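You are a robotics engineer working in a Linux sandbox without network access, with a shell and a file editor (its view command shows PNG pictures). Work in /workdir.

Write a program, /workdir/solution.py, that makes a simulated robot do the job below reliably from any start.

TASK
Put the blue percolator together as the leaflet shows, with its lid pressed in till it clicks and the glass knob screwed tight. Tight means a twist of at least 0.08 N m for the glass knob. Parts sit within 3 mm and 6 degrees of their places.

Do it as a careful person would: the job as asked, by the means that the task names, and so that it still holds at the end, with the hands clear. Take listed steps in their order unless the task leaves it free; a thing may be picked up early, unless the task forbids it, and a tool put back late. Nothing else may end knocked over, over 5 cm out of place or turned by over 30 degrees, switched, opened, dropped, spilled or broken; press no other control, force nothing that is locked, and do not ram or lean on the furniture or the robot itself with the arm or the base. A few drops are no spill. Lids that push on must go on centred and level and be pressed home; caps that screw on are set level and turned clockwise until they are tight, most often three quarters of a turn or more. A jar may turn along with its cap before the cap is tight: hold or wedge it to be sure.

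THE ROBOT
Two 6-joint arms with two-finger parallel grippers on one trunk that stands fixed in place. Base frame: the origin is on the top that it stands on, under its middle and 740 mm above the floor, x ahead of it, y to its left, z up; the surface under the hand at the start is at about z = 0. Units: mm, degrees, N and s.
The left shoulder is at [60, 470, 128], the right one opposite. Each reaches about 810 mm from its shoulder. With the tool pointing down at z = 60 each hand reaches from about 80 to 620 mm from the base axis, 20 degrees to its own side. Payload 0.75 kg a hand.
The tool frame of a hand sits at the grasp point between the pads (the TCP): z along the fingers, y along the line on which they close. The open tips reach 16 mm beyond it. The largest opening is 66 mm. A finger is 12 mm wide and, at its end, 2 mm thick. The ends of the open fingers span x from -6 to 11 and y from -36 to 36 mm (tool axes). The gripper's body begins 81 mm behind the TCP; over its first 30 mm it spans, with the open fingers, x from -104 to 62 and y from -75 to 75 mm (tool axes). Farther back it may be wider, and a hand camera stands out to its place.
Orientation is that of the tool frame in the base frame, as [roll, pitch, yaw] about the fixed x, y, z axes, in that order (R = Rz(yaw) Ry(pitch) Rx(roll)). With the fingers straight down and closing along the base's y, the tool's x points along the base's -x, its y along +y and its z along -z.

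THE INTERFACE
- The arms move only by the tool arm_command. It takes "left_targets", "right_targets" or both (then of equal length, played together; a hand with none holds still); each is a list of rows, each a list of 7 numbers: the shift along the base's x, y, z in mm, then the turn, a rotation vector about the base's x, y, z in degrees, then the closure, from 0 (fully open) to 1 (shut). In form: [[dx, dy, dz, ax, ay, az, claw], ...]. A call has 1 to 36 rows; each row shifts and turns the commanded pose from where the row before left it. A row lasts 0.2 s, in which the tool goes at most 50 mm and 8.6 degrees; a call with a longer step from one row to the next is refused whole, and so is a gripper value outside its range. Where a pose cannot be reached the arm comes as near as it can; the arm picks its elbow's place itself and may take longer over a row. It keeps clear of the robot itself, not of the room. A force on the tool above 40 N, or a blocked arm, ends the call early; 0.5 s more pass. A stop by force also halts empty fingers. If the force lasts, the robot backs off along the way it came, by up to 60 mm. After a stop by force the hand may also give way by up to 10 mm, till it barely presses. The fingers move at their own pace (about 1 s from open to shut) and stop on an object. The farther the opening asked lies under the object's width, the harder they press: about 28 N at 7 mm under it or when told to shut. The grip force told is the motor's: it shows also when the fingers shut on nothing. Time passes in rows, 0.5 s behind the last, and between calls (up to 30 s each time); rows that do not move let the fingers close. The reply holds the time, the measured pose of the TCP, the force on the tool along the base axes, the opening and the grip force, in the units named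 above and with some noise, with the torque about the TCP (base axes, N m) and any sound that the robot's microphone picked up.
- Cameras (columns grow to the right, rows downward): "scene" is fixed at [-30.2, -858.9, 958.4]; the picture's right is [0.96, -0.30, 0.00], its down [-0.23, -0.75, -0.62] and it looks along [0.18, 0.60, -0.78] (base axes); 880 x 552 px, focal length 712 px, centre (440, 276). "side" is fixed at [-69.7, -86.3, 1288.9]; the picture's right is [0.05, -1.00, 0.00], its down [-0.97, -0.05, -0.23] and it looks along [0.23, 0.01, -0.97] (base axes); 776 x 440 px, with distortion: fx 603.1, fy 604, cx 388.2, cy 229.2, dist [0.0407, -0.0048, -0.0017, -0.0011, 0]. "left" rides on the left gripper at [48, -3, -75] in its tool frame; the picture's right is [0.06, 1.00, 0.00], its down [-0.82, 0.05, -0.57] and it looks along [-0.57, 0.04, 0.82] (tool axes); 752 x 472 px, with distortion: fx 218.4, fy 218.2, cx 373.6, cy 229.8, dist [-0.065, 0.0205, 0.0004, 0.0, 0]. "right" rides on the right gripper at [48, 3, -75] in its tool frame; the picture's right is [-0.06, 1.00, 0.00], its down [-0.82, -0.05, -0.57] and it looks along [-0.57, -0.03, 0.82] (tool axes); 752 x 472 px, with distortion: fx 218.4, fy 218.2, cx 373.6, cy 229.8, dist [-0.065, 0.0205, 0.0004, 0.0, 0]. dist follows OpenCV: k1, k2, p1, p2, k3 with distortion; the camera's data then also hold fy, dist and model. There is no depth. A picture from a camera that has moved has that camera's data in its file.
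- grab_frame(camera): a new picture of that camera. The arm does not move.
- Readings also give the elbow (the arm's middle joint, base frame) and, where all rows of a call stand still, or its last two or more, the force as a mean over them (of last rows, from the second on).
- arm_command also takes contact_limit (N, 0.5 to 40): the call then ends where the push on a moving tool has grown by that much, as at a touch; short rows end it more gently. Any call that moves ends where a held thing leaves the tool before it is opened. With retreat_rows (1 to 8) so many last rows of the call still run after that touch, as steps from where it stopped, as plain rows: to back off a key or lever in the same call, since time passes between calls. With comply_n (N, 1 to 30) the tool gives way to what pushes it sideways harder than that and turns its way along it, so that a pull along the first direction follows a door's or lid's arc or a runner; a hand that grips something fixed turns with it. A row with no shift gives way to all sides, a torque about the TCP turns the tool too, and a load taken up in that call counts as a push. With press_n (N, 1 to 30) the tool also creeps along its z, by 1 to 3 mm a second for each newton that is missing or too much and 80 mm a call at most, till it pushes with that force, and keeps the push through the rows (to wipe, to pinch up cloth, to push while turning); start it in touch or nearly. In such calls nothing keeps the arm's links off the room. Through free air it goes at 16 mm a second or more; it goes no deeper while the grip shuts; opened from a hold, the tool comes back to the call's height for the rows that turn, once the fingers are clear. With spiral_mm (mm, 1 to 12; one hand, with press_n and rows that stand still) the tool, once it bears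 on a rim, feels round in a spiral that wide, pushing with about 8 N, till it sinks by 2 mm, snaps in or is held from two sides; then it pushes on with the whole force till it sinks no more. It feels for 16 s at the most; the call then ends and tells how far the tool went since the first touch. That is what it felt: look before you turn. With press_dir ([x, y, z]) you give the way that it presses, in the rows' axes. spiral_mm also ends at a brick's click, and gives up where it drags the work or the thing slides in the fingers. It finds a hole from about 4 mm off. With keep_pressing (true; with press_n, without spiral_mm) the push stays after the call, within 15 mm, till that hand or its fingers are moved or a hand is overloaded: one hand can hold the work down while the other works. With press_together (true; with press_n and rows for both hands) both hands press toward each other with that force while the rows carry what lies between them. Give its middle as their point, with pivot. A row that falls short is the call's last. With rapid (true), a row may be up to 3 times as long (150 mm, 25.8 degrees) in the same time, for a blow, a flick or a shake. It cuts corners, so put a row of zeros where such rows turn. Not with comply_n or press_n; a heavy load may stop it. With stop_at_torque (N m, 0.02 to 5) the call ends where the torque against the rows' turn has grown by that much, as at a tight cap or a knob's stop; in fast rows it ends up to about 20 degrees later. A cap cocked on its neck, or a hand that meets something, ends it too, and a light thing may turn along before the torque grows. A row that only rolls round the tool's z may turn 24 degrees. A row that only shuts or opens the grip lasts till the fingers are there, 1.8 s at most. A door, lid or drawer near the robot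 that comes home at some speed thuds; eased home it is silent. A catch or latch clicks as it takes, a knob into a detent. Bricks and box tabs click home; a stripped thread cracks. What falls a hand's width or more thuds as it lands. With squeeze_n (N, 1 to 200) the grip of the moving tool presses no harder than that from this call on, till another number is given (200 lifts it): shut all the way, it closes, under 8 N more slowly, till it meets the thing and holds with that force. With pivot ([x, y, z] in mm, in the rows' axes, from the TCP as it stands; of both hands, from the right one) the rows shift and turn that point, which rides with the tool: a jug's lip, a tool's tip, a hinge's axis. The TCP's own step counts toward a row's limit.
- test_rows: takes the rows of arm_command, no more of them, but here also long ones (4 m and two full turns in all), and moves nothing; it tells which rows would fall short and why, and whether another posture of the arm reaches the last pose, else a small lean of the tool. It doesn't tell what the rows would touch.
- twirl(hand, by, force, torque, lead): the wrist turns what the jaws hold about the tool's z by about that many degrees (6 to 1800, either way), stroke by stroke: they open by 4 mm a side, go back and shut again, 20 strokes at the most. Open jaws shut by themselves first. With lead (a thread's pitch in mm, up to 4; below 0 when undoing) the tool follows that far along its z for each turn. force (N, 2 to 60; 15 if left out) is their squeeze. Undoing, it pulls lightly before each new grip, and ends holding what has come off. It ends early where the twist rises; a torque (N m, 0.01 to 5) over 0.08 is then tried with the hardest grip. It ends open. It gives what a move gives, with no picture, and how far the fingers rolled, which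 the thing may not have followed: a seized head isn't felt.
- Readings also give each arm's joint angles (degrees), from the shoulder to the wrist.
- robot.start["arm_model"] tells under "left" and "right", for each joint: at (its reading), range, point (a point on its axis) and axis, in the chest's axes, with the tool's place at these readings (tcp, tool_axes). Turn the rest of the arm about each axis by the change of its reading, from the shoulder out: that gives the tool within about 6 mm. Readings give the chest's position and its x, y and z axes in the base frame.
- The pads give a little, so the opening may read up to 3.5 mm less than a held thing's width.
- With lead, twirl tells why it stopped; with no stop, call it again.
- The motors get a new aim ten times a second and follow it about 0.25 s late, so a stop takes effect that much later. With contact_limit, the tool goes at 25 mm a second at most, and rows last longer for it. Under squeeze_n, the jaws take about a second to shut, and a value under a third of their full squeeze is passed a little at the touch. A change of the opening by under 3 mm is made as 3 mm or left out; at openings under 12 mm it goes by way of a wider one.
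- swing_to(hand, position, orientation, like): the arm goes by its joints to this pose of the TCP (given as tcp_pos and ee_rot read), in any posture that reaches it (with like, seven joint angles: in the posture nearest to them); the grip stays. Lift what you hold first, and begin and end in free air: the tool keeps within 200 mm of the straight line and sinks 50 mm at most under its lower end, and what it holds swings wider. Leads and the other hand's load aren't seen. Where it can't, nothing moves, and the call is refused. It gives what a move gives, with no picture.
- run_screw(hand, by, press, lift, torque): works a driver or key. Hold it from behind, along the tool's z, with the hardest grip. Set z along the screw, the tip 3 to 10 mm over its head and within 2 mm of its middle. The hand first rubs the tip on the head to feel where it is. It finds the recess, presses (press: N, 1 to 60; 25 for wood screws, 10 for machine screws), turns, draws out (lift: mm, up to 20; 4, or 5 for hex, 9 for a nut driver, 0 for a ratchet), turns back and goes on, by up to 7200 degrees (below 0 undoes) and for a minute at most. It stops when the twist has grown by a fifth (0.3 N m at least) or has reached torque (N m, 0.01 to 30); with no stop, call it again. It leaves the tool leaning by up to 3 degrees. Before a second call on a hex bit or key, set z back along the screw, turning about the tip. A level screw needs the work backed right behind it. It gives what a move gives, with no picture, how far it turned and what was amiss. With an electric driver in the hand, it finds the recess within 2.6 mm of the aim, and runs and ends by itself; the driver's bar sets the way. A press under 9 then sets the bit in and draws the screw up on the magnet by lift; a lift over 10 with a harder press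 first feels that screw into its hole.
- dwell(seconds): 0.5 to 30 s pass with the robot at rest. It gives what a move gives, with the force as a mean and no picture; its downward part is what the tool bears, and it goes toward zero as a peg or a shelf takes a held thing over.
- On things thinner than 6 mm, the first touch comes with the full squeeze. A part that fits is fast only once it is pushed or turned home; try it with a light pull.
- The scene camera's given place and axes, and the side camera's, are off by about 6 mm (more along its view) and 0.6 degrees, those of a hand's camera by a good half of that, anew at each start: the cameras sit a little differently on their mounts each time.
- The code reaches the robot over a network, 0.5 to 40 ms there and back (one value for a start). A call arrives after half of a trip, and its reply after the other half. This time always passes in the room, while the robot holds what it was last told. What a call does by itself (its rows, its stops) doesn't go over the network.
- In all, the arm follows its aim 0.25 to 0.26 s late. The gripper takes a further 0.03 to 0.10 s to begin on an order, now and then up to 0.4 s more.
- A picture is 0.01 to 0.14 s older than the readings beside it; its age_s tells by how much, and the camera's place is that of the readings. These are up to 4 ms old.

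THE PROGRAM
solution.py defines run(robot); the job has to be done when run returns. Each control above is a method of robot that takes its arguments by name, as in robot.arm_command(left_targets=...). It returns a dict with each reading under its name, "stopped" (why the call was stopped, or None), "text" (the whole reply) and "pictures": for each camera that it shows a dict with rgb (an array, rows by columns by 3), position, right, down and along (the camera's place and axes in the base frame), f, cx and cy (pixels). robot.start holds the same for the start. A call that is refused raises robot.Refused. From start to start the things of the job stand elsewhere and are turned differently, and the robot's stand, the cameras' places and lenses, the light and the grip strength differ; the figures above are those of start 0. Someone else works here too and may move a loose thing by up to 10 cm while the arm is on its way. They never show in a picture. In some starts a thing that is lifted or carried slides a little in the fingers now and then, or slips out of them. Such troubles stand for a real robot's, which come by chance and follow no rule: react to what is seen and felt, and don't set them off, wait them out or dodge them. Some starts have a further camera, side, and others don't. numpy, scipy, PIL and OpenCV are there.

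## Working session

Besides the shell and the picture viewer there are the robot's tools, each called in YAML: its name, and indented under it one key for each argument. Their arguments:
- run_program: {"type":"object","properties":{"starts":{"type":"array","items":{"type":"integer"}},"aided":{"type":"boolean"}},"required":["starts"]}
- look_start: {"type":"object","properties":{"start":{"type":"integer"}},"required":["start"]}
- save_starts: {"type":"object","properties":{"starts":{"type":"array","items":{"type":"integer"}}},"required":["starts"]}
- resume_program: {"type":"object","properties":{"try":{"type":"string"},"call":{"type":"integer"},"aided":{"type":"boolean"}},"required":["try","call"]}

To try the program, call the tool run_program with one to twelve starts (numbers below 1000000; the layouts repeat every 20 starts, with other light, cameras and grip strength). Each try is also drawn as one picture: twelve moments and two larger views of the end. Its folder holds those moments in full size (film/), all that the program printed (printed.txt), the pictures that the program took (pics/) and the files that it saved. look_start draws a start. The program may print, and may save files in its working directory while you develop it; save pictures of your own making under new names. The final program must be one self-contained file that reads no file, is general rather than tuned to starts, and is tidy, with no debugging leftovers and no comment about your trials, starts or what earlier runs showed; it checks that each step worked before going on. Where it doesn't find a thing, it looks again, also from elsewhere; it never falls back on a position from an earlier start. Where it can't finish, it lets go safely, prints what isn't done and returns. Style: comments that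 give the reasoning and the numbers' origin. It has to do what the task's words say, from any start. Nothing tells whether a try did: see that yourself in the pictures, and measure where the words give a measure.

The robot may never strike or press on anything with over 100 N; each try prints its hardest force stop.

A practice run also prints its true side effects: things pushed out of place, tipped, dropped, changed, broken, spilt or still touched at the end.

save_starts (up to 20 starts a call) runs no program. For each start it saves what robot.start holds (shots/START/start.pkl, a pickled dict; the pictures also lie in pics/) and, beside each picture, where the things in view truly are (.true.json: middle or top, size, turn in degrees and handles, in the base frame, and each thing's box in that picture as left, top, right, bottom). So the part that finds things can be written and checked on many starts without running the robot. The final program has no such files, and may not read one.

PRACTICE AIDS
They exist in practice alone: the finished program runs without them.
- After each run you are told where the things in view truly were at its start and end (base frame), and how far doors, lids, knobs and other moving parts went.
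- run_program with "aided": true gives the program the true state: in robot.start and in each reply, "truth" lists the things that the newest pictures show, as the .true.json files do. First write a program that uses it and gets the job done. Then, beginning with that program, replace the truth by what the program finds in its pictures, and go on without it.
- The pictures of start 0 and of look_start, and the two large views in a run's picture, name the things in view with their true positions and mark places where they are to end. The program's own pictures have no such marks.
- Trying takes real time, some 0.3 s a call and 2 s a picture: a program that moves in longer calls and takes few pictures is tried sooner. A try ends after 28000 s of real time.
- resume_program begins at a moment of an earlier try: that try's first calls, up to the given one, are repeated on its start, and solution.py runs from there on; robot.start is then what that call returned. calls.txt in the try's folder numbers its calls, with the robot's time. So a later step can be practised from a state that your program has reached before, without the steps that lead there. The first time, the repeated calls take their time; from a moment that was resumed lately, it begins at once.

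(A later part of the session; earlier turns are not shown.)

```bash
cd /workdir && cat src/d_plan.py
```

```text
# ---------------------------------------------------------------- finding a way

TIP = np.array([4.5, 0.0, 16.5])  # the middle between the fingertips' ends, tool frame
CAMERA = np.array([48.0, 0.0, -75.0])
OVER_THINGS = 6  # the extra cost of a millimetre that a part is carried over something
PARK = {side: pose([300, place[1], 330], downward(0)) for side, place in SHOULDER.items()}


def hand_points(gap):
    """Points on the hand, tool frame: the fingers, the box that the task gives, the wrist."""
    fingers = [(x, side * (gap / 2 + y), z) for side in (1, -1) for x, y, z in
               [(0, 2, 16), (10, 2, 16), (-6, 3, 0), (12, 9, 0), (-13, 5, -20), (16, 18, -20),
                (-22, 7, -45), (22, 28, -40), (-27, 25, -65), (28, 30, -65)]]
    body = [(x, y, z) for x in np.linspace(-104, 62, 8) for y in np.linspace(-75, 75, 7)
            for z in (-81, -125) if z == -81 or x in (-104, 62) or abs(y) == 75]
    wrist = [(*(45 * way(a)[:2]), z) for a in range(0, 360, 45) for z in (-160, -200, -235)]
    return np.array(fingers + body + wrist + [(60, -20, -62), (60, 20, -62)], float)


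def part_points(name, T):
    """Points on a part at T."""
    shape = SHAPES[name]
    corners = [(r, z) for r, z in shape.profile if r > 0.6 * shape.radius]
    return carried(T, [r * way(a) + z * UP for r, z in corners for a in range(0, 360, 30)] + [shape.height * UP])


class Room:
    """What is in the way: upright cylinders, rods, and the leaflet on its stand."""

    def __init__(self, world, but=()):
        # The camera mast and the arms' bases, measured in pictures.
        self.posts = [(0, 0, 50, 45), (0, 0, 35, 100)]
        for x, y, _ in SHOULDER.values():
            self.posts += [(x, y, 100, 20), (x, y, 90, 75), (x, y, 60, 165), (x - 130, y, 75, 70)]
        self.rods = [(np.array([0, 0, 90.0]), np.array([-160, 0, 560.0]), 22)]
        self.leaflet = world.leaflet
        for name in world.anchor:
            if name in but or world.holder[name]:
                continue
            T, shape = world.where(name), SHAPES[name]
            middle, top = shape.middle(T), shape.span(T)[1]
            if name == "stem":  # a rod on a foot
                self.rods.append((T[:3, 3], carried(T, UP * shape.height), 12))
                middle, top = T[:3, 3], T[2, 3] + shape.radius
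            self.posts.append((*middle[:2], shape.radius, top))
            if name == "pot":  # handle and spout stand out to 98 mm; all round, while their side is unknown
                for heading in world.handles:
                    self.posts += [(*(T[:2, 3] + r * way(heading)[:2]), 14, top) for r in (66, 87)]

    def clearance(self, points):
        """The distance of each point from the nearest thing."""
        x, y, z = np.moveaxis(points, -1, 0)
        room = []
        for px, py, radius, top in self.posts:
            out, over = np.hypot(x - px, y - py) - radius, z - top
            room.append(np.where((out > 0) & (over > 0), np.hypot(out, over), np.maximum(out, over)))
        for a, b, radius in self.rods:
            along = np.clip((points - a) @ (b - a) / norm(b - a) ** 2, 0, 1)
            room.append(norm(points - a - along[..., None] * (b - a), axis=-1) - radius)
        if self.leaflet is not None:
            u, v, w = np.moveaxis(carried(inverse(self.leaflet), points), -1, 0)
            room.append(np.max([abs(u) - 210, 0.454 * w - 0.891 * (v + 96), w - 265,
                                0.21 * w + 0.978 * (v - 96)], axis=0))
        return np.min(room, axis=0)

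    def around(self, tools, points):
        """The least clearance of these points of the tool, at each of its poses."""
        return self.clearance(np.array([carried(T, points) for T in tools])).min(1)


def polar(side, tool):
    """A tool pose as bearing and distance from the shoulder, height, heading off the bearing, and the rest."""
    out = tool[:3, 3] - SHOULDER[side]
    bearing, heading = heading_of(out), heading_of(tool[:3, 1]) - 90
    return np.r_[bearing, norm(out[:2]), tool[2, 3], (heading - bearing + 180) % 360 - 180,
                 turn_of(turn([0, 0, -heading]) @ tool[:3, :3] @ downward(0))]


def from_polar(side, p):
    return pose([*(SHOULDER[side] + p[1] * way(p[0]))[:2], p[2]],
                turn([0, 0, p[0] + p[3]]) @ turn(p[4:]) @ downward(0))


def route(side, start, goal, room, hand, load):
    """The cost and the poses of the best way round the shoulder, for these points of the hand and its load.

    It keeps 30 mm clear. An empty hand stays up; a load is kept low and off other things, in case it slips.
    On the way the tool tilts by 25 degrees at most, which the wrist can follow at every heading.
    """
    a, b = polar(side, start), polar(side, shifted(goal, z=15))
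    count = int(max(norm(goal[:2, 3] - start[:2, 3]) / 30, abs(b[0] + b[3] - a[0] - a[3]) / 8)) + 2
    points, up, ways = np.vstack([hand, load]), np.eye(7)[2], []
    for bulge in (0, -70, 70, -140):
        steps = np.linspace(*[np.r_[p[:4], p[4:] * 25 / max(25, norm(p[4:]))] for p in (a, b)], count)
        steps[:, 1] += bulge * np.sin(np.linspace(0, np.pi, count))
        flat = np.array([carried(from_polar(side, p * (1 - up)), points) for p in steps])
        heights = 45 - flat[..., 2].min(1) if len(load) else np.full(count, max(a[2], b[2]))
        heights[[0, -1]] = np.maximum(heights[[0, -1]], [a[2], b[2]])
        tight = np.ones(count, bool)
        while tight.any():
            tight[tight] = room.clearance(flat[tight] + heights[tight, None, None] * UP).min(1) < 30
            tight &= heights < 330
            heights[tight] += 20
        # Up once and down once, a step early and a step late, as the arm cuts corners.
        early = np.maximum.accumulate(np.r_[heights[1:], heights[-1]].clip(heights[0]))
        late = np.maximum.accumulate(np.r_[heights[-2::-1], heights[0]].clip(heights[-1]))[::-1]
        steps = [a] + [p * (1 - up) + z * up for p, z in zip(steps, np.minimum(early, late))] + [b]
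        tools = [start]
        for p, q in zip(steps, steps[1:]):
            if norm(q - p) > 0.5:
                tools += [reachable(side, from_polar(side, r), 5)
                          for r in np.linspace(p, q, int(abs(q - p)[2] / 30 + norm((q - p)[4:]) / 15) + 2)[1:]]
        tools = tools[1:] + [goal]
        clear = room.around(tools, points)
        lengths = norm(np.diff([T[:3, 3] for T in [start] + tools], axis=0), axis=1)
        if len(load):
            held = np.array([carried(T, load) for T in tools])
            lengths *= 1 + held[..., 2].min(1) / 100 + OVER_THINGS * (room.clearance(held * [1, 1, 0]).min(1) < 10)
        if clear.min() > min(0, room.around([start, goal], points).min()) - 3:
            ways.append((lengths.sum() + (np.maximum(0, 30 - clear) ** 2).sum(), tools))
    return min(ways, key=lambda w: w[0], default=(np.inf, None))


# How each part is taken: the fingertips' height on it, the gap that then reads, the opening (the
# basket is taken by its inner tube), the most that the tool may tilt before a finger fouls the
# part or the pot, how far aside it is held for a look past it, and its foot's height in the pot.
Grip = namedtuple("Grip", "tip width opening tilt aside seat")
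GRIPS = {"stem": Grip(108, 7.6, 26, 24, 0, 4), "basket": Grip(29.5, 13.6, 25, 12, 47, 76),
         "plate": Grip(10.5, 19.0, 44, 18, 47, 116), "lid": Grip(22.5, 33.2, 58, 18, 47, 129),
         "knob": Grip(7.5, 31.8, 60, 18, 35, 155.5)}
# How each is pinched when it has fallen over: how far off and up its axis (the lid, by its skirt), how far
# the tips go past that point, the gap and the opening, and the lean from which it surely falls back on its foot.
Pinch = namedtuple("Pinch", "out up depth width opening lean")
PINCHES = {"stem": Pinch(0, 42, 4, 7.6, 26, 15), "basket": Pinch(0, 22, 6, 59, 66, 20),
           "plate": Pinch(0, 6.5, 3, 61, 66, 75), "lid": Pinch(41.4, 0.5, 0.5, 3, 14, 75),
           "knob": Pinch(0, 14, 4, 31.8, 60, 15)}
# The leans at which each part can come to rest on the top.
RESTS = {"stem": (0, 99), "basket": (0, 90, 180), "plate": (0, 180), "lid": (0, 180), "knob": (0, 95, 126, 180)}
TURNING_TIP = 15.5  # the knob sinks 5.5 mm into its socket, so it is turned with a higher grip than it is carried
MOUTH = {"stem": ("pot", 135), "basket": ("stem", 135), "plate": ("stem", 135), "lid": ("pot", 135),
         "knob": ("lid", 28)}  # the part that each goes into or over, and the height on it
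KNOB_STOPS = [(-8, 0), (30, 0)]  # the knob is turned from its seat up to where the hand swings back
HOVER, NEAR = 65, 15  # heights of the fingertips over a part's top, for the two looks before a grasp


def hold_for(name, tilt, tip=None):
    """A part's pose in the tool frame once it is grasped; a tilt dips one corner of the fingertips."""
    R = downward(0, tilt)
    return inverse(pose(((tip or GRIPS[name].tip) + 5 * abs(np.sin(np.radians(tilt)))) * UP - R @ TIP, R))


def overlap(name, hold):
    """How far an upright part stands up between the fingers."""
    return max(0.0, SHAPES[name].height - carried(inverse(hold), TIP)[2])


def tool_for(hold, place, heading):
    """The tool's pose at which a part, held so, stands upright at this place."""
    R = swing(downward(heading) @ hold[:3, 2], UP) @ downward(heading)
    return pose(place - R @ hold[:3, 3], R)


def leaning(name, hold, lean):
    """The hold to give tool_for so that the part rests with this lean, which spares the tool as much tilt."""
    R = swing(hold[:3, 2], -UP, lean) @ hold[:3, :3]
    T = pose(R=R.T) @ hold
    return pose(R @ [*SHAPES[name].middle(T)[:2], SHAPES[name].span(T)[0]], R)


def fouls_top(tool, hand):
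    """Whether the hand would touch the top if it tilted 7 degrees more than meant."""
    return (carried(tool, hand)[:, 2] < 1.5 + 0.12 * (TIP[2] - hand[:, 2])).any()


def gets_there(side, tool, hand):
    """Whether the arm takes this pose: it refuses to bring the hand under 90 mm within 112 mm of its own axis."""
    x, y, z = (carried(tool, hand) - SHOULDER[side] * [1, 1, 0]).T
    return not ((np.hypot(x, y) < 115) & (z < 93)).any() and not fouls_top(tool, hand) and in_reach(side, tool)


def clearance_at(room, side, name, hold, place, heading, stops):
    """The hand's least clearance with the part at these (up, ahead) from the place; -1 out of reach."""
    hand = hand_points(GRIPS[name].opening)
    tools = [tool_for(hold, place + up * UP + ahead * way(heading), heading) for up, ahead in stops]
    return room.around(tools, hand).min() if all(gets_there(side, T, hand) for T in tools) else -1.0


def stance(room, side, name, hold, place, stops):
    """The cost and the heading of the best stance at a place: facing outward, and 20 mm clear."""
    best, out = (np.inf, None), place - SHOULDER[side]
    for off in sorted(range(-135, 136, 15), key=abs) if norm(out[:2]) < 660 else ():
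        if abs(off) / 12 < best[0]:
            clear = clearance_at(room, side, name, hold, place, heading_of(out) + off, stops)
            cost = abs(off) / 12 + max(0, 20 - clear) ** 2 / 5
            if clear > 3 and cost < best[0]:
                best = (cost, heading_of(out) + off)
    return best


def stance_on_top(room, side, name, hold, place):
    """The stance for taking a part from the top, or for putting it there."""
    over = overlap(name, hold)
    return stance(room, side, name, hold, place, [(0, 0), (over + NEAR, 0), (over + HOVER, 0)])


def knob_stroke(room, side, hold, place):
    """The longest run of headings, clockwise, through which the hand can turn the knob at this place."""
    bearing, runs = heading_of(place - SHOULDER[side]), [[]]
    for off in range(150, -151, -10):
        if clearance_at(room, side, "knob", hold, place, bearing + off, KNOB_STOPS) > 12:
            runs[-1].append(bearing + off)
        else:
            runs.append([])
    return max(runs, key=len)


def stance_at_pot(world, side, name, hold):
    """The stance for putting a part in. The knob's is the start of a stroke, with the tool upright."""
    room = Room(world, but=world.together("pot"))
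    base, height = MOUTH[name]
    mouth = carried(world.where(base), height * UP)
    if 180 - lean_of(hold) > (0 if name == "knob" else GRIPS[name].tilt) + 8:
        return np.inf, None
    if name == "knob":
        stroke = knob_stroke(room, side, hold, mouth)
        return (8 - len(stroke) / 4, stroke[0]) if len(stroke) > 7 else (np.inf, None)
    return stance(room, side, name, hold, mouth, [(35, GRIPS[name].aside), (GRIPS[name].seat - mouth[2], 0)])


def free_spots(room, name):
    """Places well inside the top's edges where a part can stand with room round it."""
    spots = np.array([(x, y, 0.0) for x in range(20, 461, 30) for y in range(-330, 331, 30)])
    return spots[room.clearance(spots + 3 * UP) > SHAPES[name].radius + 35]


def over_pot(world, T):
    """Whether a part at T is in the pot or on it."""
    return bool(norm(T[:2, 3] - world.where("pot")[:2, 3]) < SHAPES["pot"].radius)


def stands(world, T):
    """Whether a part at T stands upright on the top."""
    return lean_of(T) < 8 and T[2, 3] < 6 and not over_pot(world, T)


# One leg of a part's way: the arm, the tool's pose and the grip to take it with, the spot on the top to put
# it down at (None: it goes into the pot if it can), and the key under which a failure to take it is noted.
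Leg = namedtuple("Leg", "side tool grip spot key")


def plan(world, name, failed):
    """The next leg for a part that stands on the top; None if no arm can bring it to the pot.

    Often no arm reaches both the part and the pot; then it goes by way of the top between the arms.
    Each time that an arm and a tilt have failed counts against them.
    """
    room, most = Room(world, but=[name]), GRIPS[name].tilt
    means = list(itertools.product(SHOULDER, (0, most / 2, most, -most / 2, -most)))
    holds = [hold_for(name, tilt) for _, tilt in means]
    leg = np.array([25 + abs(tilt) for _, tilt in means])  # the cost of carrying the part once

    def costs(place):
        return np.array([stance_on_top(room, side, name, hold, place)[0] for (side, _), hold in zip(means, holds)])
    first = costs(world.where(name)[:3, 3]) + leg + [20 * failed.count(m) ** 2 for m in means]
    last = np.array([stance_at_pot(world, side, name, hold)[0] for (side, _), hold in zip(means, holds)])
    best = (min(first + last), means[np.argmin(first + last)], None)
    if best[0] > 2 * min(leg):
        spots = free_spots(room, name)
        table = np.array([costs(spot) for spot in spots])
        onward = (table + leg + last).min(1)
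        onward = np.minimum(onward, (table + leg + (table + onward[:, None]).min(0)).min(1))
        # Of equally good spots, one that has room and lies on the way.
        detour = sum(norm(spots - world.where(end)[:3, 3], axis=1) for end in (name, "pot"))
        total = first + table + (onward + 150 / room.clearance(spots + 3 * UP) + detour / 150)[:, None]
        spot, how = np.unravel_index(total.argmin(), total.shape)
        if total.min() < best[0]:
            best = (total.min(), means[how], spots[spot])
    if np.isfinite(best[0]):
        (side, tilt), T = best[1], world.where(name)
        heading = stance_on_top(room, side, name, hold_for(name, tilt), T[:3, 3])[1]
        return Leg(side, tool_for(hold_for(name, tilt), T[:3, 3], heading), GRIPS[name], best[2], (side, tilt))
    return None


def ways_to_take(name, T):
    """The poses of the tool in which the fingers fit on a part at T, each with its grip."""
    grip, pinch = GRIPS[name], PINCHES[name]
    for spin, tilt in itertools.product(heading_of(T[2, :3]) + np.arange(0, 360, 15), range(-180, 180, 5)):
        R = downward(spin, tilt)
        if T[2, :3] @ R[:, 2] > -0.62:  # over 52 degrees from pointing down, the hand would lie on the top
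            continue
        if abs(tilt) <= (grip.tilt if name == "basket" else 40):
            hold = hold_for(name, tilt, max(grip.tip, SHAPES[name].height - 20))
            yield T @ tool_for(hold, np.zeros(3), spin), grip
        elif lean_of(T) > 30 or name == "basket":
            for out in {pinch.out, -pinch.out}:
                yield T @ pose(pinch.up * UP + out * R[:, 1] - R @ (TIP - pinch.depth * UP), R), pinch


def can_rest(name, hold, lean):
    """Whether the hand clears the top when the part, held so, rests on it with this lean."""
    return not fouls_top(tool_for(leaning(name, hold, lean), np.zeros(3), 0), hand_points(PINCHES[name].opening))


def can_stand(name, hold):
    return can_rest(name, hold, min(PINCHES[name].lean, 180 - lean_of(hold)))


def plan_rescue(world, name, T, failed=()):
    """The leg for a part at T that has fallen over, onto the pot or into a tight place; None if there is none.

    Its lean is best shared evenly between the tool's tilts at taking it and at standing it up.
    """
    room, legs = Room(world, but=[name] + world.together("pot") * over_pot(world, T)), []
    ways = [(0, *entry) for entry in ways_to_take(name, T)]
    if name == "knob":  # it is round enough to be taken as if it stood, if only to be laid down elsewhere
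        ways += [(300, *entry) for entry in ways_to_take(name, pose(SHAPES[name].middle(T) - 15 * UP))]
    for (cost, tool, grip), side in itertools.product(ways, SHOULDER):
        if in_reach(side, tool):
            off, hold = polar(side, tool)[3], inverse(tool) @ T
            leg = Leg(side, tool, grip, None, (side, round(off / 45), grip.width))
            cost = cost or (180 - lean_of(hold)) ** 2 / 100 + 50 * (not can_stand(name, hold))
            legs.append((cost + (180 - lean_of(tool)) ** 2 / 100 + abs(off) / 12 + 20 * failed.count(leg.key) ** 2, leg))
    best = (np.inf, None)
    for cost, leg in sorted(legs, key=lambda entry: entry[0]):
        hand, tools = hand_points(leg.grip.opening), [shifted(leg.tool, z=z) for z in (0, 40, 100)]
        if cost < best[0] and all(gets_there(leg.side, tool, hand) for tool in tools):
            clear = room.around(tools, hand).min()
            if clear > 3 and cost + max(0, 20 - clear) ** 2 / 5 < best[0]:
                best = (cost + max(0, 20 - clear) ** 2 / 5, leg)
    return best[1]


def plan_setting(world, arm, name, wanted):
    """The spot (the wanted one, else a near and roomy one), the heading and the lean to put the held part down.

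    A part that was pinched as it lay may ask for more tilt than the hand has. It is then left to fall back
    on its foot, or else laid down where and how the next grip can stand it up.
    """
    room, held, shoulder = Room(world), world.where(name), SHOULDER[arm.side]
    spots = free_spots(room, name)
    costs = norm(spots - arm.tool[:3, 3], axis=1) + 8 * np.maximum(0, 120 - room.clearance(spots + 3 * UP))
    costs += 8 * np.maximum(0, norm(spots - shoulder, axis=1) - 500)
    spots = spots[np.argsort(costs * (spots != wanted).any(1))]
    for lean in [lean for lean in range(0, PINCHES[name].lean + 1, 5) if can_rest(name, held, lean)]:
        for spot in spots:
            heading = stance_on_top(room, arm.side, name, leaning(name, held, lean), spot)[1]
            if heading is not None:
                return spot, heading, lean
    leans = [lean for lean in (*RESTS[name][1:], 180 - lean_of(held)) if can_rest(name, held, lean)]
    for lean, spot, off in itertools.product(leans, spots[:20], (90, -90, 45, -45, 0)):
        hold, heading = leaning(name, held, lean), heading_of(spot - shoulder) + off
        if clearance_at(room, arm.side, name, hold, spot, heading, [(0, 0), (HOVER, 0)]) > 20:
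            T = tool_for(hold, spot, heading) @ held
            leg = plan_rescue(world, name, T)
            # No one grip turns a part by over 110 degrees.
            if leg and (can_stand(name, inverse(leg.tool) @ T) or lean > 110 + PINCHES[name].lean):
                return spot, heading, lean
    raise Failed("there is no room to put the %s down" % name)
```

```bash
cd /workdir && cat src/e_find.py
```

```text
# ---------------------------------------------------------------- finding the things

# Seen from above, each part is a disc that is less yellow than the wooden top. Its radius and
# height, and the range of the blue and the green tint that `tint` gives on it.
DISCS = {"pot": (44, 135, (0.4, 9), (-9, 9)), "lid": (44, 11, (0.4, 1.25), (-9, 9)),
         "knob": (12, 15, (0.06, 0.5), (0.03, 0.14)), "stem": (21, 6, (0.0, 0.5), (-9, 0.035)),
         "plate": (27, 8, (0.0, 0.5), (-9, 0.035)), "basket": (27, 44, (0.0, 0.5), (-9, 0.035))}
LYING, PERCHED = np.array([4, 4, 1, 2, 2, 4.0]), np.array([5, 5, 6, 6, 6, 2.0])  # doubts about a fallen part
LIKELY, SURE = 0.38, 0.55  # shares of `locate`: what clutter stays under, and what ends the search at once
STANDING = np.array([1, 1, 0.05, 0.02, 0.02, 0.01])  # the doubt about a part that stands on the top


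def plane(xs, ys, z):
    return np.stack(np.broadcast_arrays(xs, ys[:, None], z), -1)


def read_off(shot, image, points):
    """The image at these points (camera frame, rows by columns), nan where they don't show."""
    pixels = shot.pixels(points)
    return np.where(sample(shot.free, pixels, cv2.INTER_NEAREST) > 0, sample(image, pixels), np.nan)


def mean_of(values, axis=None):
    """The mean of what isn't nan; 0 if all is."""
    return np.nansum(values, axis) / np.maximum(np.isfinite(values).sum(axis), 1)


def tint(world, shot):
    """Notes how much bluer than the wood each pixel is, and how much greener than a grey of that tint.

    Both are logarithms of ratios to red, which shading leaves as they are.
    """
    logs = np.log(cv2.GaussianBlur(shot.rgb.astype(np.float32), (0, 0), 1.0) + 6)
    blue, green = logs[..., 2] - logs[..., 0], logs[..., 1] - logs[..., 0]
    top = carried(world.seen_from(shot), plane(np.arange(-100, 500, 10.0), np.arange(-650, 480, 10.0), 0.0))
    # Things may cover half of the top in a picture, but all are bluer than the wood.
    blue, green = (t - np.nanpercentile(np.append(read_off(shot, t, top), t.mean()), 35) for t in (blue, green))
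    shot.blue, shot.green = blue, green - 0.38 * blue


def right_colour(shot, name, T):
    """Whether a part at T (camera frame) has its colour, as far as it shows."""
    radius, height, *ranges = DISCS[name]
    points = carried(T, [[k * radius * way(a) + height * UP for a in range(0, 360, 20)] for k in (0.76, 0.92)])
    values = [read_off(shot, image, points) for image in (shot.blue, shot.green)]
    return np.isfinite(values[0]).sum() < 6 or all(low < np.nanmedian(v) < high
                                                   for v, (low, high) in zip(values, ranges))


def blobs(world, shot, name):
    """The likeliest places of a part, going by the colour of its disc against the wood round it."""
    radius, height = DISCS[name][:2]
    T, cell = world.seen_from(shot), radius / 6
    eye = inverse(T)[:3, 3]
    if eye[2] < height + 30:
        return []
    # Out to 60 degrees from straight down; beyond that the discs are too flat to tell.
    span = np.arange(-1.7, 1.7, cell / (eye[2] - height)) * (eye[2] - height)
    grid = plane(eye[0] + span, eye[1] + span, height)
    enamel = name in ("pot", "lid")
    values = read_off(shot, shot.blue if enamel else np.minimum(shot.blue, 0.25), carried(T, grid))
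    seen = np.isfinite(values).astype(np.float32)
    values = np.nan_to_num(values).astype(np.float32)

    def mean(outer, inner=-1.0):
        r = np.hypot(*np.mgrid[-7:8, -7:8])
        kernel = ((r > inner) & (r < outer)).astype(np.float32)
        share, total = (cv2.filter2D(image, -1, kernel / kernel.sum()) for image in (seen, values))
        return np.where(share > 0.6, total / np.maximum(share, 0.1), np.nan)
    patch = mean(1.5)
    ring = np.sort([np.roll(patch, np.round(10 * way(a)[:2]).astype(int), (0, 1))
                    for a in range(0, 360, 30)], axis=0)
    # The fifth bluest of 12 patches: the part's own body may cover a few, a larger thing covers more.
    around = np.take_along_axis(ring, np.maximum(np.isfinite(ring).sum(0) * 2 // 3 - 1, 0)[None], 0)[0]
    score = np.nan_to_num(mean(5.1) - around)
    if name == "pot":  # with the basket in it, it is a blue ring round a grey middle
        score = np.fmax(score, mean(6.4, 4.3) - mean(3.5))
    peaks = (score == cv2.dilate(score, np.ones((11, 11)))) & (score > (0.3 if enamel else 0.04))
    peaks &= enamel | (around < 0.13)
    places = grid[peaks][np.argsort(-score[peaks])] * [1, 1, 0]
    # What seems to lie behind the leaflet is a picture on it.
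    places = places[Room(world, but=SHAPES).clearance(np.linspace(places + height * UP, eye, 20)).min(0) > 0]
    return [p for p in places if right_colour(shot, name, T @ pose(p))][:6]


def hollowness(shot, name, T):
    """From -1 to 1: the plate's flat top is lit evenly all round, the basket's inside is not."""
    points = carried(T, [[r * way(a) + DISCS[name][1] * UP for a in range(0, 360, 15)] for r in range(15, 24, 2)])
    light = np.median(2 * np.log(read_off(shot, shot.image[..., 0].copy(), points)), axis=0)
    # The spread is about 0.08 on the plate and 0.29 in the basket.
    return np.clip((np.nanstd(light) - 0.15) / 0.06, -1, 1) if np.isfinite(light).sum() > 8 else 0.0


def sightings(world, shot, name):
    """Fits of a part standing on the top, each with its `place` and a `merit` that is above 0 if it is likely."""
    T, found = world.seen_from(shot), []
    axes = np.kron(np.eye(2), T[:3, :3])
    spread = axes @ np.diag([4.0, 4.0, 6.0, 2.5, 2.5, 0.01]) ** 2 @ axes.T
    for place in blobs(world, shot, name):
        fit = Match(shot, SHAPES[name], T @ pose(place), np.zeros(6), spread, world.unhidden(shot, name))
        fit.place = (inverse(T) @ fit.pose)[:3, 3] * [1, 1, 0]
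        # Clutter reaches a share of about 0.35, more for the knob's short outline.
        fit.merit = (fit.share - {"basket": 0.3, "knob": 0.4}.get(name, 0.36)) * fit.whole
        taken = any(norm(world.where(n)[:2, 3] - fit.place[:2]) < SHAPES[n].radius + 10
                    for n in world.anchor if n != name and not world.holder[n])
        if fit.merit > 0 and fit.whole > 0.55 and not taken and right_colour(shot, name, fit.pose):
            if {"basket": "plate", "plate": "basket"}.get(name) in set(SHAPES) - set(world.anchor):
                # From above, the outlines of these two are nearly alike.
                fit.merit *= hollowness(shot, name, fit.pose) * (1 if name == "basket" else -1)
            found.append(fit)
    return found


def identify(world, shots, name):
    """Finds a part that stands anywhere on the top, and enters it in the filter. False if it isn't seen."""
    fits = [fit for shot in shots for fit in sightings(world, shot, name)]
    # Views agree within about 50 mm before the arms' errors are learnt.
    support = [fit.merit + sum(f.merit for f in fits if f.shot is not fit.shot and norm(f.place - fit.place) < 50)
               for fit in fits]
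    likely = [(total + fit.merit, fit) for total, fit in zip(support, fits) if total > 0.05 and fit.merit > 0]
    if not likely:
        return False
    best = max(likely, key=lambda entry: entry[0])[1]
    world.put(name, pose(best.place), STANDING * [30, 30, 1, 1, 1, 1])
    world.accept(world.match(best.shot, name, best.pose))
    # The shots that showed the part by themselves come first: they leave the others less to search.
    merits = {id(f.shot): f.merit for f in fits if norm(f.place - best.place) < 50}
    for shot in sorted(shots, key=lambda s: -merits.get(id(s), 0)):
        if shot is not best.shot:
            confirm(world, shot, name)
    return True


def confirm(world, shot, name):
    """Learns from a shot if it shows the part where the filter allows it to be; returns the match if so."""
    found = world.match(shot, name)
    if found.count < 22:
        return None
    # Clutter reaches a share of about 0.3; more the shorter the piece of outline and the wider the search.
    # The knob's faint outline is spared that, as its green tint tells it from clutter.
    wide = 0.0 if world.holder[name] or name == "knob" else np.clip(0.015 * (found.reach - 3), 0, 0.15)
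    if found.share < 0.3 + wide + (0.03 if found.whole > 0.6 else 10 / found.count):
        return None
    # For six degrees of freedom, a surprise over 17 is rarer than 1 in 100: the part may have shifted.
    if found.surprise > 17 and not world.holder[name] and found.share > 0.5:
        world.doubt(world.together(name), [8, 8, 0, 0, 0, 0])
        found = world.match(shot, name, found.pose)
    if found.surprise > 30:
        return None
    if name in ("lid", "knob") and not world.holder[name] and world.where(name)[2, 3] < 60:
        if not right_colour(shot, name, found.pose):
            return None
    world.accept(found)
    return found


def strays(world, shots):
    """Places where something unknown lies on the top: they are bluer than the wood in every shot."""
    grid = plane(np.arange(-160, 660, 3.0), np.arange(-800, 660, 3.0), 14.0)
    tints = np.array([read_off(shot, shot.blue, carried(world.seen_from(shot), grid)) for shot in shots])
    # The shots agree only to a few millimetres, and the stem is thin.
    wider = np.array([cv2.dilate(np.nan_to_num(t, nan=-1.0), np.ones((3, 3))) for t in tints])
    least = np.where(np.isnan(tints), 9, wider).min(0).astype(np.float32)
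    rise = cv2.morphologyEx(least, cv2.MORPH_TOPHAT, np.ones((41, 41)))  # drops all that is wider than the lid
    odd = (rise > 0.06) & (np.isfinite(tints).sum(0) > 1) & (Room(world).clearance(grid - 11 * UP) > 8)
    _, _, stats, middles = cv2.connectedComponentsWithStats(odd.astype(np.uint8))
    return [grid[round(row), round(column)] * [1, 1, 0]
            for area, (column, row) in zip(9 * stats[1:, 4], middles[1:]) if 250 < area < 12000]


def suspects(world, shots, name):
    """The places that are worth a close look for a fallen part; one is the pot's mouth."""
    standing = [fit.place for shot in shots for fit in sightings(world, shot, name) if fit.merit > 0.05]
    return standing + strays(world, shots) + [carried(world.where("pot"), SHAPES["pot"].height * UP)]


def close_views(room, side, name, place):
    """Up to three poses of the tool that show a part at this place from the left, from behind and from the right."""
    size, bearing = SHAPES[name].size, heading_of(place - SHOULDER[side])
    R = downward(bearing)
    # The camera's offsets for each millimetre of its height keep the part clear of the fingers in the picture.
    for back, left in ((0.1, 0.6), (0.45, 0.0), (0.1, -0.6)):
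        for up in size + np.arange(115, 300, 30):
            eye = place + up * UP + (up - size / 2) * (left * way(bearing + 90) - back * way(bearing))
            tool = reachable(side, pose(eye - R @ CAMERA, R), 15)
            if room.around([tool], hand_points(OPEN))[0] > 25 and tool[2, 3] > place[2] + size + 25:
                yield tool
                break


def poses_on_top(name, place):
    """The ways in which a part can lie at about this place."""
    shape, poses = SHAPES[name], []
    for lean in RESTS[name]:
        if lean % 180:
            ways = [(heading, along * way(heading)) for heading in range(0, 360, 10)
                    for along in np.linspace(-1, 1, int(shape.height / 18)) * (shape.height - 30) / 2.5]
        else:
            ways = [(0, offset) for offset in plane(*[np.arange(-12.0, 13, 6)] * 2, 0.0).reshape(-1, 3)]
        for heading, offset in ways:
            T = pose(R=turn(lean * way(heading + 90)))
            poses.append(shifted(T, *place + offset - shape.middle(T) * [1, 1, 0] - shape.span(T)[0] * UP))
    return poses


def poses_on_pot(name, mouth):
    """The ways in which a part can end on the pot: in its seat, or about the mouth, leaning inward or outward."""
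    poses = [pose([*mouth[:2], GRIPS[name].seat])]
    for heading, off, lean in itertools.product(range(0, 360, 20), (6, 18, 30, 42), (-50, -30, -12, 0, 12, 30, 50)):
        poses.append(pose(mouth + off * way(heading) - abs(lean) / 10 * UP, turn(lean * way(heading + 90))))
    return poses


def locate(world, shots, name, place):
    """The share of its outline that close shots bear out at the part's best pose about this place, and that pose."""
    shape, scored, best = SHAPES[name], [], (0.0, None)
    poses, doubt = (poses_on_pot(name, place), PERCHED) if place[2] > 0 else (poses_on_top(name, place), LYING)
    nudges = np.random.default_rng(0).normal(size=(300, 6)) * doubt
    views = [(shot, world.seen_from(shot), cv2.GaussianBlur(shot.edges, (0, 0), 1.5), world.unhidden(shot, name))
             for shot in shots]
    for T in poses:
        total, count = np.zeros(len(nudges)), 40  # as if that many points had no edge: little outline says little
        for shot, C, field, in_view in views:
            outline = project(shot, shape, C @ T, in_view)
            if len(outline[0]):
                total += agreement(field, *outline, nudges @ np.kron(np.eye(2), C[:3, :3]).T).sum(1)
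                count += len(outline[0])
        scored.append((total.max() / count, round(lean_of(T)), nudged(T, nudges[total.argmax()])))
    scored.sort(key=lambda entry: (entry[1], -entry[0]))
    for _, alike in itertools.groupby(scored, key=lambda entry: entry[1]):
        for _, _, T in list(alike)[:4]:
            trial, fits = copy.deepcopy(world), []
            trial.put(name, T, 0.6 * doubt)
            for shot in shots:
                fits.append(trial.match(shot, name))
                trial.accept(fits[-1])
            share = sum(f.worth * f.count for f in fits if f.count) / (20 + sum(f.count for f in fits))
            if share > best[0]:
                best = (share, trial.where(name))
    return best


def find_leaflet(world, shots):
    """The leaflet's pose: its foot is a 420 mm line with bare wood before it and beyond its ends."""
    xs, ys = np.arange(-100, 900, 8.0), np.arange(-1000, 1000, 8.0)
    grid = plane(xs, ys, 0.0)
    paper = mean_of(np.array([np.clip(read_off(s, s.blue, carried(world.seen_from(s), grid)) / 0.08 - 1, 0, 1)
                              for s in shots]), 0).astype(np.float32)
    best, offsets = (0.55, None), plane(*[np.arange(-280, 281, 8.0)] * 2, 0.0)
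    for yaw in range(-135, -44, 3):
        along, behind = abs(offsets @ way(yaw)), offsets @ way(yaw + 90)
        inside = (along < 205) & (behind > 0) & (behind < 35)
        before, beyond = (along < 205) & (behind < 0) & (behind > -35), (abs(along - 245) < 25) & (abs(behind) < 15)
        kernel = inside / inside.sum() - before / before.sum() - 0.6 * beyond / beyond.sum()
        score = cv2.filter2D(paper, -1, kernel) * (abs(xs - 420) < 240)
        row, column = np.unravel_index(score.argmax(), score.shape)
        if score[row, column] > best[0]:
            best = (score[row, column], pose(grid[row, column] + 96 * way(yaw + 90), turn([0, 0, yaw])))
    return best[1]


def find_handle(world, shots):
    """The heading of the pot's handle: it and the spout opposite are darker than the wood beside them."""
    # Points (r, z) on the middle lines of the handle and, with r below 0, of the spout.
    line = np.array([(70, 115), (82, 114), (92, 103), (92, 88), (92, 72), (92, 56), (84, 38), (70, 36),
                     (-68, 57), (-74, 72), (-76, 88), (-77, 104), (-84, 117), (-91, 127)], float)
    headings = np.arange(0, 360, 3)
    points = np.array([line[:, :1] * way(h) + line[:, 1:] * UP for h in headings])
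    darkness = []
    for shot in shots:
        T = world.seen_from(shot, "pot")
        eye, flat = inverse(T)[:3, 3], points.reshape(-1, 3)
        covered = SHAPES["pot"].hides(flat, eye, 3) | SHAPES["pot"].hides(flat, 2 * flat - eye, 3)
        red = np.log(read_off(shot, shot.image[..., 0].copy(), carried(T, points)))
        red[covered.reshape(red.shape)] = np.nan
        darkness.append(np.clip(np.minimum(np.roll(red, 4, 0), np.roll(red, -4, 0)) - red, 0, 0.3))
    return float(headings[np.nansum(darkness, axis=(0, 2)).argmax()])
```

```bash
cd /workdir && sed -n 1,330p src/f_job.py
```

```text
# ---------------------------------------------------------------- the job

def high_views(**stops):
    """Poses 320 mm up, from their bearing and distance from the shoulder and their heading off the bearing."""
    return [(side, from_polar(side, np.r_[bearing, distance, 320, off, 0, 0, 0]))
            for side in stops for bearing, distance, off in stops[side]]


# The first views show nearly all that the arms reach twice; the others look from elsewhere.
FIRST_VIEWS = high_views(
    left=[(-30, 230, -40), (-30, 370, 40), (-75, 420, -40), (-60, 230, -40), (-90, 230, 40)],
    right=[(-45, 230, -40), (-15, 230, -40), (30, 230, 0), (30, 230, 40), (45, 370, 40), (90, 230, 40)])
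MORE_VIEWS = high_views(
    left=[(-15, 370, -40), (-45, 400, 0), (-75, 230, -40), (-105, 330, 0)],
    right=[(-60, 300, -40), (15, 230, -40), (15, 360, 0), (45, 230, 40), (90, 380, 0)])

# Doubts about a part in the tool frame: just after a grasp, from one look to the next, after a slide.
GRASPED = np.array([1.2, 0.5, 1.2, 1.5, 2.0, 0.1])
CREEP = np.array([0.4, 0.05, 0.4, 0.3, 0.8, 0.0])
SLID = np.array([3.0, 0.3, 4.0, 2.0, 7.0, 0.0])
LOCATED = np.array([2.0, 2.0, 1.0, 1.5, 1.5, 1.5])  # the doubt about a part that was just let go or inspected
SEATED = np.array([0.8, 0.8, 1.0, 0.7, 0.7, 0.1])  # the play of a part in its seat

PITCH, THREAD = 4.0, 360  # the knob's travel in a turn, and how far it turns until it is snug
# N on the knob. The firmer push keeps the pot from turning along; beyond it, the knob slides in the fingers.
PRESS, FIRM = 6.0, 13.0
TIGHT = 0.13  # N m over the free-running torque: the 0.08 asked for, and three times the doubt in that difference


class Job:
    def __init__(self, robot):
        self.world = World()
        self.arms = {side: Arm(robot, side, self.world) for side in SHOULDER}
        self.placed = {}  # the parts that are in or on the pot, with their heights
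        self.done = []  # those of them that need nothing more
        self.turns = []  # the angle and the torque of each step by which the knob was turned
        self.failed = []  # the keys of the legs on which the next part couldn't be taken
        self.doubts = []  # what a check left open
        self.lost_at = {}  # where parts were before they went missing
        self.upset = set()  # the parts that have been handled since they were last seen standing

    # ------------------------------------------------------------ going about and looking

    def held(self, arm):
        return next((name for name, side in self.world.holder.items() if side == arm.side), None)

    def body(self, arm):
        """Points on a hand, and points on what it holds, tool frame."""
        name = self.held(arm)
        return hand_points(arm.gap), part_points(name, self.world.where(name)) if name else np.zeros((0, 3))

    def make_way(self, arm):
        for other in self.arms.values():
            if other is not arm:
                self.park(other)

    def travel(self, arm, goal):
        """Takes a hand to a pose near things. A long move may end 25 mm low, so it is aimed that much higher."""
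        self.make_way(arm)
        self.go(arm, shifted(goal, z=25))
        arm.move([goal])

    def way_to(self, arm, goal):
        return route(arm.side, arm.tool, goal, Room(self.world), *self.body(arm))

    def go(self, arm, goal):
        tools = self.way_to(arm, goal)[1]
        if tools is None:
            raise Setback("no clear way for the %s hand" % arm.side)
        arm.follow(tools)

    def park(self, arm):
        if norm(gap_between(arm.tool, PARK[arm.side])) > 45:
            self.go(arm, PARK[arm.side])

    def look(self, arm, fingers=False):
        """Takes a picture and learns from it; the shot's `seen` names the parts that it confirmed."""
        world, shot, held = self.world, arm.shoot(), self.held(arm)
        if fingers and not held:  # they show where the camera sits on the hand
            found = world.match(shot, "tool")
            if found.share > 0.6:
                world.accept(found)
        world.mask_fingers(shot)
        tint(world, shot)
        shot.seen = set()
        if held:
            for doubt in (CREEP, SLID):
                world.doubt([held], doubt)
                if confirm(world, shot, held):
                    shot.seen.add(held)
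                    break
        # In its socket, the glass knob shows too little of its outline to be measured.
        far = {name: norm(world.seen_from(shot, name)[:3, 3]) for name in world.anchor
               if not world.holder[name] and world.on[name] != "lid"}
        shot.seen |= {name for name in sorted(far, key=far.get) if far[name] < 550 and confirm(world, shot, name)}
        return shot

    def sight(self, arm, name, fingers=False):
        """Looks at a part, and makes sure that it still is where it was."""
        world, shot = self.world, self.look(arm, fingers)
        lot = world.together(name)
        if shot.seen & set(lot):
            return
        world.doubt(lot, [6, 6, 0, 0, 0, 0])
        world.doubt([arm.side], ARM_ERRORS / 5)
        if [part for part in lot if confirm(world, shot, part)]:
            return
        self.lose(name, SHAPES[name].middle(world.where(name)))
        if name not in self.upset:
            self.failed.clear()
            self.recognise([shot], [name])
        raise Setback("the %s isn't where it was" % name)

    def lose(self, name, place):
        self.lost_at[name] = place
        for part in self.world.together(name):
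            self.world.forget(part)

    def recognise(self, shots, names):
        """Enters those of these parts that the shots show."""
        world = self.world
        for name in names:
            if name not in world.anchor and identify(world, shots, name) and name == "pot":
                world.handles = range(0, 360, 20)
                for inner in self.placed:
                    if inner in ("lid", "knob") or "lid" not in self.placed:
                        self.seat(inner)
        if "pot" in world.anchor and len(world.handles) > 2 and len(shots) > 3:
            handle = find_handle(world, shots)
            world.handles = [handle, handle + 180]

    def view_from(self, side, tool):
        """A list with the shot from this pose; it is empty if what the hand holds is in the way of going there."""
        arm = self.arms[side]
        if Room(self.world).around([tool], np.vstack(self.body(arm)))[0] < 25:
            return []
        self.make_way(arm)
        self.go(arm, tool)
        return [self.look(arm, fingers=True)]

    def survey(self, views):
        """Looks over the whole top, and enters all that stands on it."""
        world = self.world
        shots = [shot for view in views for shot in self.view_from(*view)]
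        loose = [name for name in DISCS if name not in self.placed and not world.holder.get(name)]
        for name in set(loose[1:]) - set().union(*(shot.seen for shot in shots)):
            if views is FIRST_VIEWS:
                world.forget(name)
        self.recognise(shots, [name for name in loose if name in ("pot", "lid")])
        if world.leaflet is None:
            world.leaflet = find_leaflet(world, shots)
        self.recognise(shots, loose)

    def views_of(self, place):
        """The high views, sorted by how well they show this place; a free hand's are better."""
        def unfitness(view):
            side, tool = view
            return norm(carried(tool, [-90, 0, 0])[:2] - place[:2]) + 120 * bool(self.held(self.arms[side]))
        return sorted(FIRST_VIEWS + MORE_VIEWS, key=unfitness)

    def seek(self, name, place):
        """Looks for a part that someone has moved from this place."""
        shots = []
        for view in self.views_of(place)[:5]:
            if name not in self.world.anchor:
                shots += self.view_from(*view)
                self.recognise(shots[-2:], [name])

    def inspect(self, name, place):
        """Takes a close look at a place on the top or on the pot: how well the part fits there, and its pose."""
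        arm, shots = self.arms[min(SHOULDER, key=lambda side: norm(place - SHOULDER[side]))], []
        arm.grip(OPEN)
        for tool in close_views(Room(self.world), arm.side, name, place):
            if self.way_to(arm, shifted(tool, z=25))[1]:
                self.travel(arm, tool)
                shots.append(self.look(arm))
        return locate(self.world, shots, name, place)

    def hunt(self, name, place):
        """Looks for a part that may have fallen at this place, however it lies now and wherever it has rolled."""
        world, views, tried, fits = self.world, self.views_of(place), [], [(0.0, None)]
        world.forget(name)
        for batch, most in ((views[:3], 3), (FIRST_VIEWS, 8), (MORE_VIEWS, 12)):
            shots = [shot for view in sorted(batch, key=lambda view: view[0]) for shot in self.view_from(*view)]
            for spot in sorted(suspects(world, shots, name), key=lambda spot: norm((spot - place)[:2])):
                if fits[0][0] < SURE and len(tried) < most and all(norm(spot - other) > 20 for other in tried):
                    tried.append(spot)
                    fits = sorted(fits + [self.inspect(name, spot)], key=lambda fit: -fit[0])
            share, T = fits[0]
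            if share > LIKELY and stands(world, T):
                self.upset.discard(name)
                return world.put(name, pose(T[:3, 3] * [1, 1, 0]), STANDING * [3, 3, 1, 1, 1, 1])
            if share > LIKELY:
                return world.put(name, T, LOCATED)

    def find(self, name):
        """Makes sure that a part's place is known."""
        if name in self.lost_at:
            (self.hunt if name in self.upset else self.seek)(name, self.lost_at[name])
            del self.lost_at[name]
        for views in (FIRST_VIEWS, MORE_VIEWS, FIRST_VIEWS):
            if name not in self.world.anchor:
                self.survey(views)
        if name not in self.world.anchor:
            raise Failed("can't find the " + name)

    # ------------------------------------------------------------ taking and leaving a part

    def grasp(self, arm, name, hold, width):
        """From just over a part, closes the fingers on it so that it has this pose in the tool frame."""
        world = self.world

        def at(up):
            return shifted(world.where(name) @ inverse(hold), z=up)
        over = SHAPES[name].span(world.where(name))[1] - carried(at(0), TIP)[2]
        self.upset.add(name)
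        arm.approach(at(over + 5), TIP, 0.8)
        if not arm.lower(at(4), TIP, 6, 0.9) or not arm.lower(at(0.3), TIP, 2, 0.7):
            if -arm.miss(at(0), TIP)[2] > 2.5:
                raise Setback("the fingers met something above the %s" % name)
        self.look(arm)
        if norm(arm.miss(at(0), TIP)[:2]) > 4:
            raise Setback("the %s isn't between the fingers" % name)
        arm.close()
        if abs(arm.gap - width) > min(3.5, width / 2):
            raise Setback("the fingers closed to %.0f mm, which isn't the %s" % (arm.gap, name))
        taken = inverse(arm.tool) @ world.where(name)
        taken[1, 3] -= carried(taken @ inverse(hold), TIP)[1]  # the fingers draw it to their middle
        world.put(name, taken, GRASPED, holder=arm.side)

    def pick(self, name, leg):
        """Takes a part as the leg says, after two looks at it, and lifts it unless it is inside the pot."""
        world, arm = self.world, self.arms[leg.side]
        hold = inverse(leg.tool) @ world.where(name)
        over = SHAPES[name].span(world.where(name))[1] - carried(leg.tool, TIP)[2]
        arm.grip(leg.grip.opening)
        self.travel(arm, shifted(leg.tool, z=over + HOVER))
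        self.sight(arm, name, fingers=True)
        arm.move([shifted(world.where(name) @ inverse(hold), z=over + up) for up in (HOVER - 15, NEAR)])
        self.sight(arm, name)
        self.grasp(arm, name, hold, leg.grip.width)
        if not self.inside(arm, name):
            arm.rise(35)
        self.check_hold(arm, name)
        self.look(arm)

    def check_hold(self, arm, name):
        if arm.emptied:
            raise Setback("the %s has left the fingers" % name)

    def let_go(self, arm, name):
        """Opens the fingers and draws them up until they are over the part; a tilted hand first backs away."""
        T = arm.tool @ self.world.where(name)
        arm.ease()
        self.world.put(name, T, LOCATED)
        arm.grip(arm.opening)
        if lean_of(arm.tool) < 150:
            arm.move([arm.tool @ pose(-60 * UP)])
        arm.rise(SHAPES[name].span(T)[1] - carried(arm.tool, TIP)[2] + NEAR + 5)

    def put_down(self, arm, name, spot):
        """Stands the held part on the top, at this spot or else at the nearest free one."""
        world = self.world
        spot, heading, lean = plan_setting(world, arm, name, spot)

        def at(up):
            return tool_for(leaning(name, world.where(name), lean), spot + up * UP, heading)
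        self.travel(arm, at(30))
        self.look(arm)
        self.check_hold(arm, name)
        foot = leaning(name, world.where(name), lean)[:3, 3]
        arm.approach(at(12), foot, 2.0)
        arm.lower(at(-12), foot, 2.0, 2.0, force=3.5)
        righted = lean > 0 or lean_of(arm.tool) < 150
        self.let_go(arm, name)
        if righted:  # only a close look tells how it has come to rest
            self.lose(name, spot)
        else:
            world.put(name, pose(world.where(name)[:3, 3] * [1, 1, 0]), STANDING * [3, 3, 1, 1, 1, 1])
            self.sight(arm, name)
            self.upset.discard(name)

    # ------------------------------------------------------------ putting a part in

    def seat(self, name, doubt=SEATED):
        """Enters a placed part as sitting on the axis of what holds it."""
        base = "lid" if name == "knob" else "pot"
        self.world.put(name, pose([*self.world.where(base)[:2, 3], self.placed[name]]), doubt, on=base)

    def height(self, arm, name):
        """How high the held part's foot is."""
        return (arm.tool @ self.world.where(name))[2, 3]

    def inside(self, arm, name):
        """Whether the held part's foot is down in the pot."""
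        return over_pot(self.world, arm.tool @ self.world.where(name)) and self.height(arm, name) < 122

    def draw_out(self, arm, name, why):
        """Lifts the held part back over its mouth, for another try."""
        base, height = MOUTH[name]
        arm.rise(max(0.0, carried(self.world.where(base), height * UP)[2] - self.height(arm, name)) + 20)
        self.world.doubt(self.world.together("pot"), [2, 2, 0, 0, 0, 0])
        raise Setback("the %s %s" % (name, why))

    def bring(self, arm, name, above, heading):
        """Carries the held part up beside the pot, and from there to a little aside from the pose above its mouth.

        The part hides what is right under it; ahead of the mouth or beside it, the camera looks past it.
        """
        ways = []
        for off in range(-135, 181, 45):
            aside = shifted(above, *GRIPS[name].aside * way(heading + np.clip(off, -50, 50)))
            entry = shifted(above, *(SHAPES["pot"].radius + SHAPES[name].radius + 15) * way(heading + off))
            if in_reach(arm.side, aside) and in_reach(arm.side, entry):
                ways.append((self.way_to(arm, entry)[0] + OVER_THINGS * norm(aside - entry), entry, aside))
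        aside = shifted(above, *GRIPS[name].aside * way(heading))
        ways.append((self.way_to(arm, aside)[0], aside, aside))
        _, entry, aside = min(ways, key=lambda w: w[0])
        self.travel(arm, entry)
        arm.move([aside])

    def fit(self, arm, name, heading):
        """Brings the held part over its mouth, lines it up by two looks, and lowers it until it bears."""
        world, grip, (base, height) = self.world, GRIPS[name], MOUTH[name]

        def over(up):
            return tool_for(world.where(name), carried(world.where(base), height * UP) + up * UP, heading)

        def seated(up):
            return tool_for(world.where(name), np.r_[world.where("pot")[:2, 3], grip.seat + up], heading)
```

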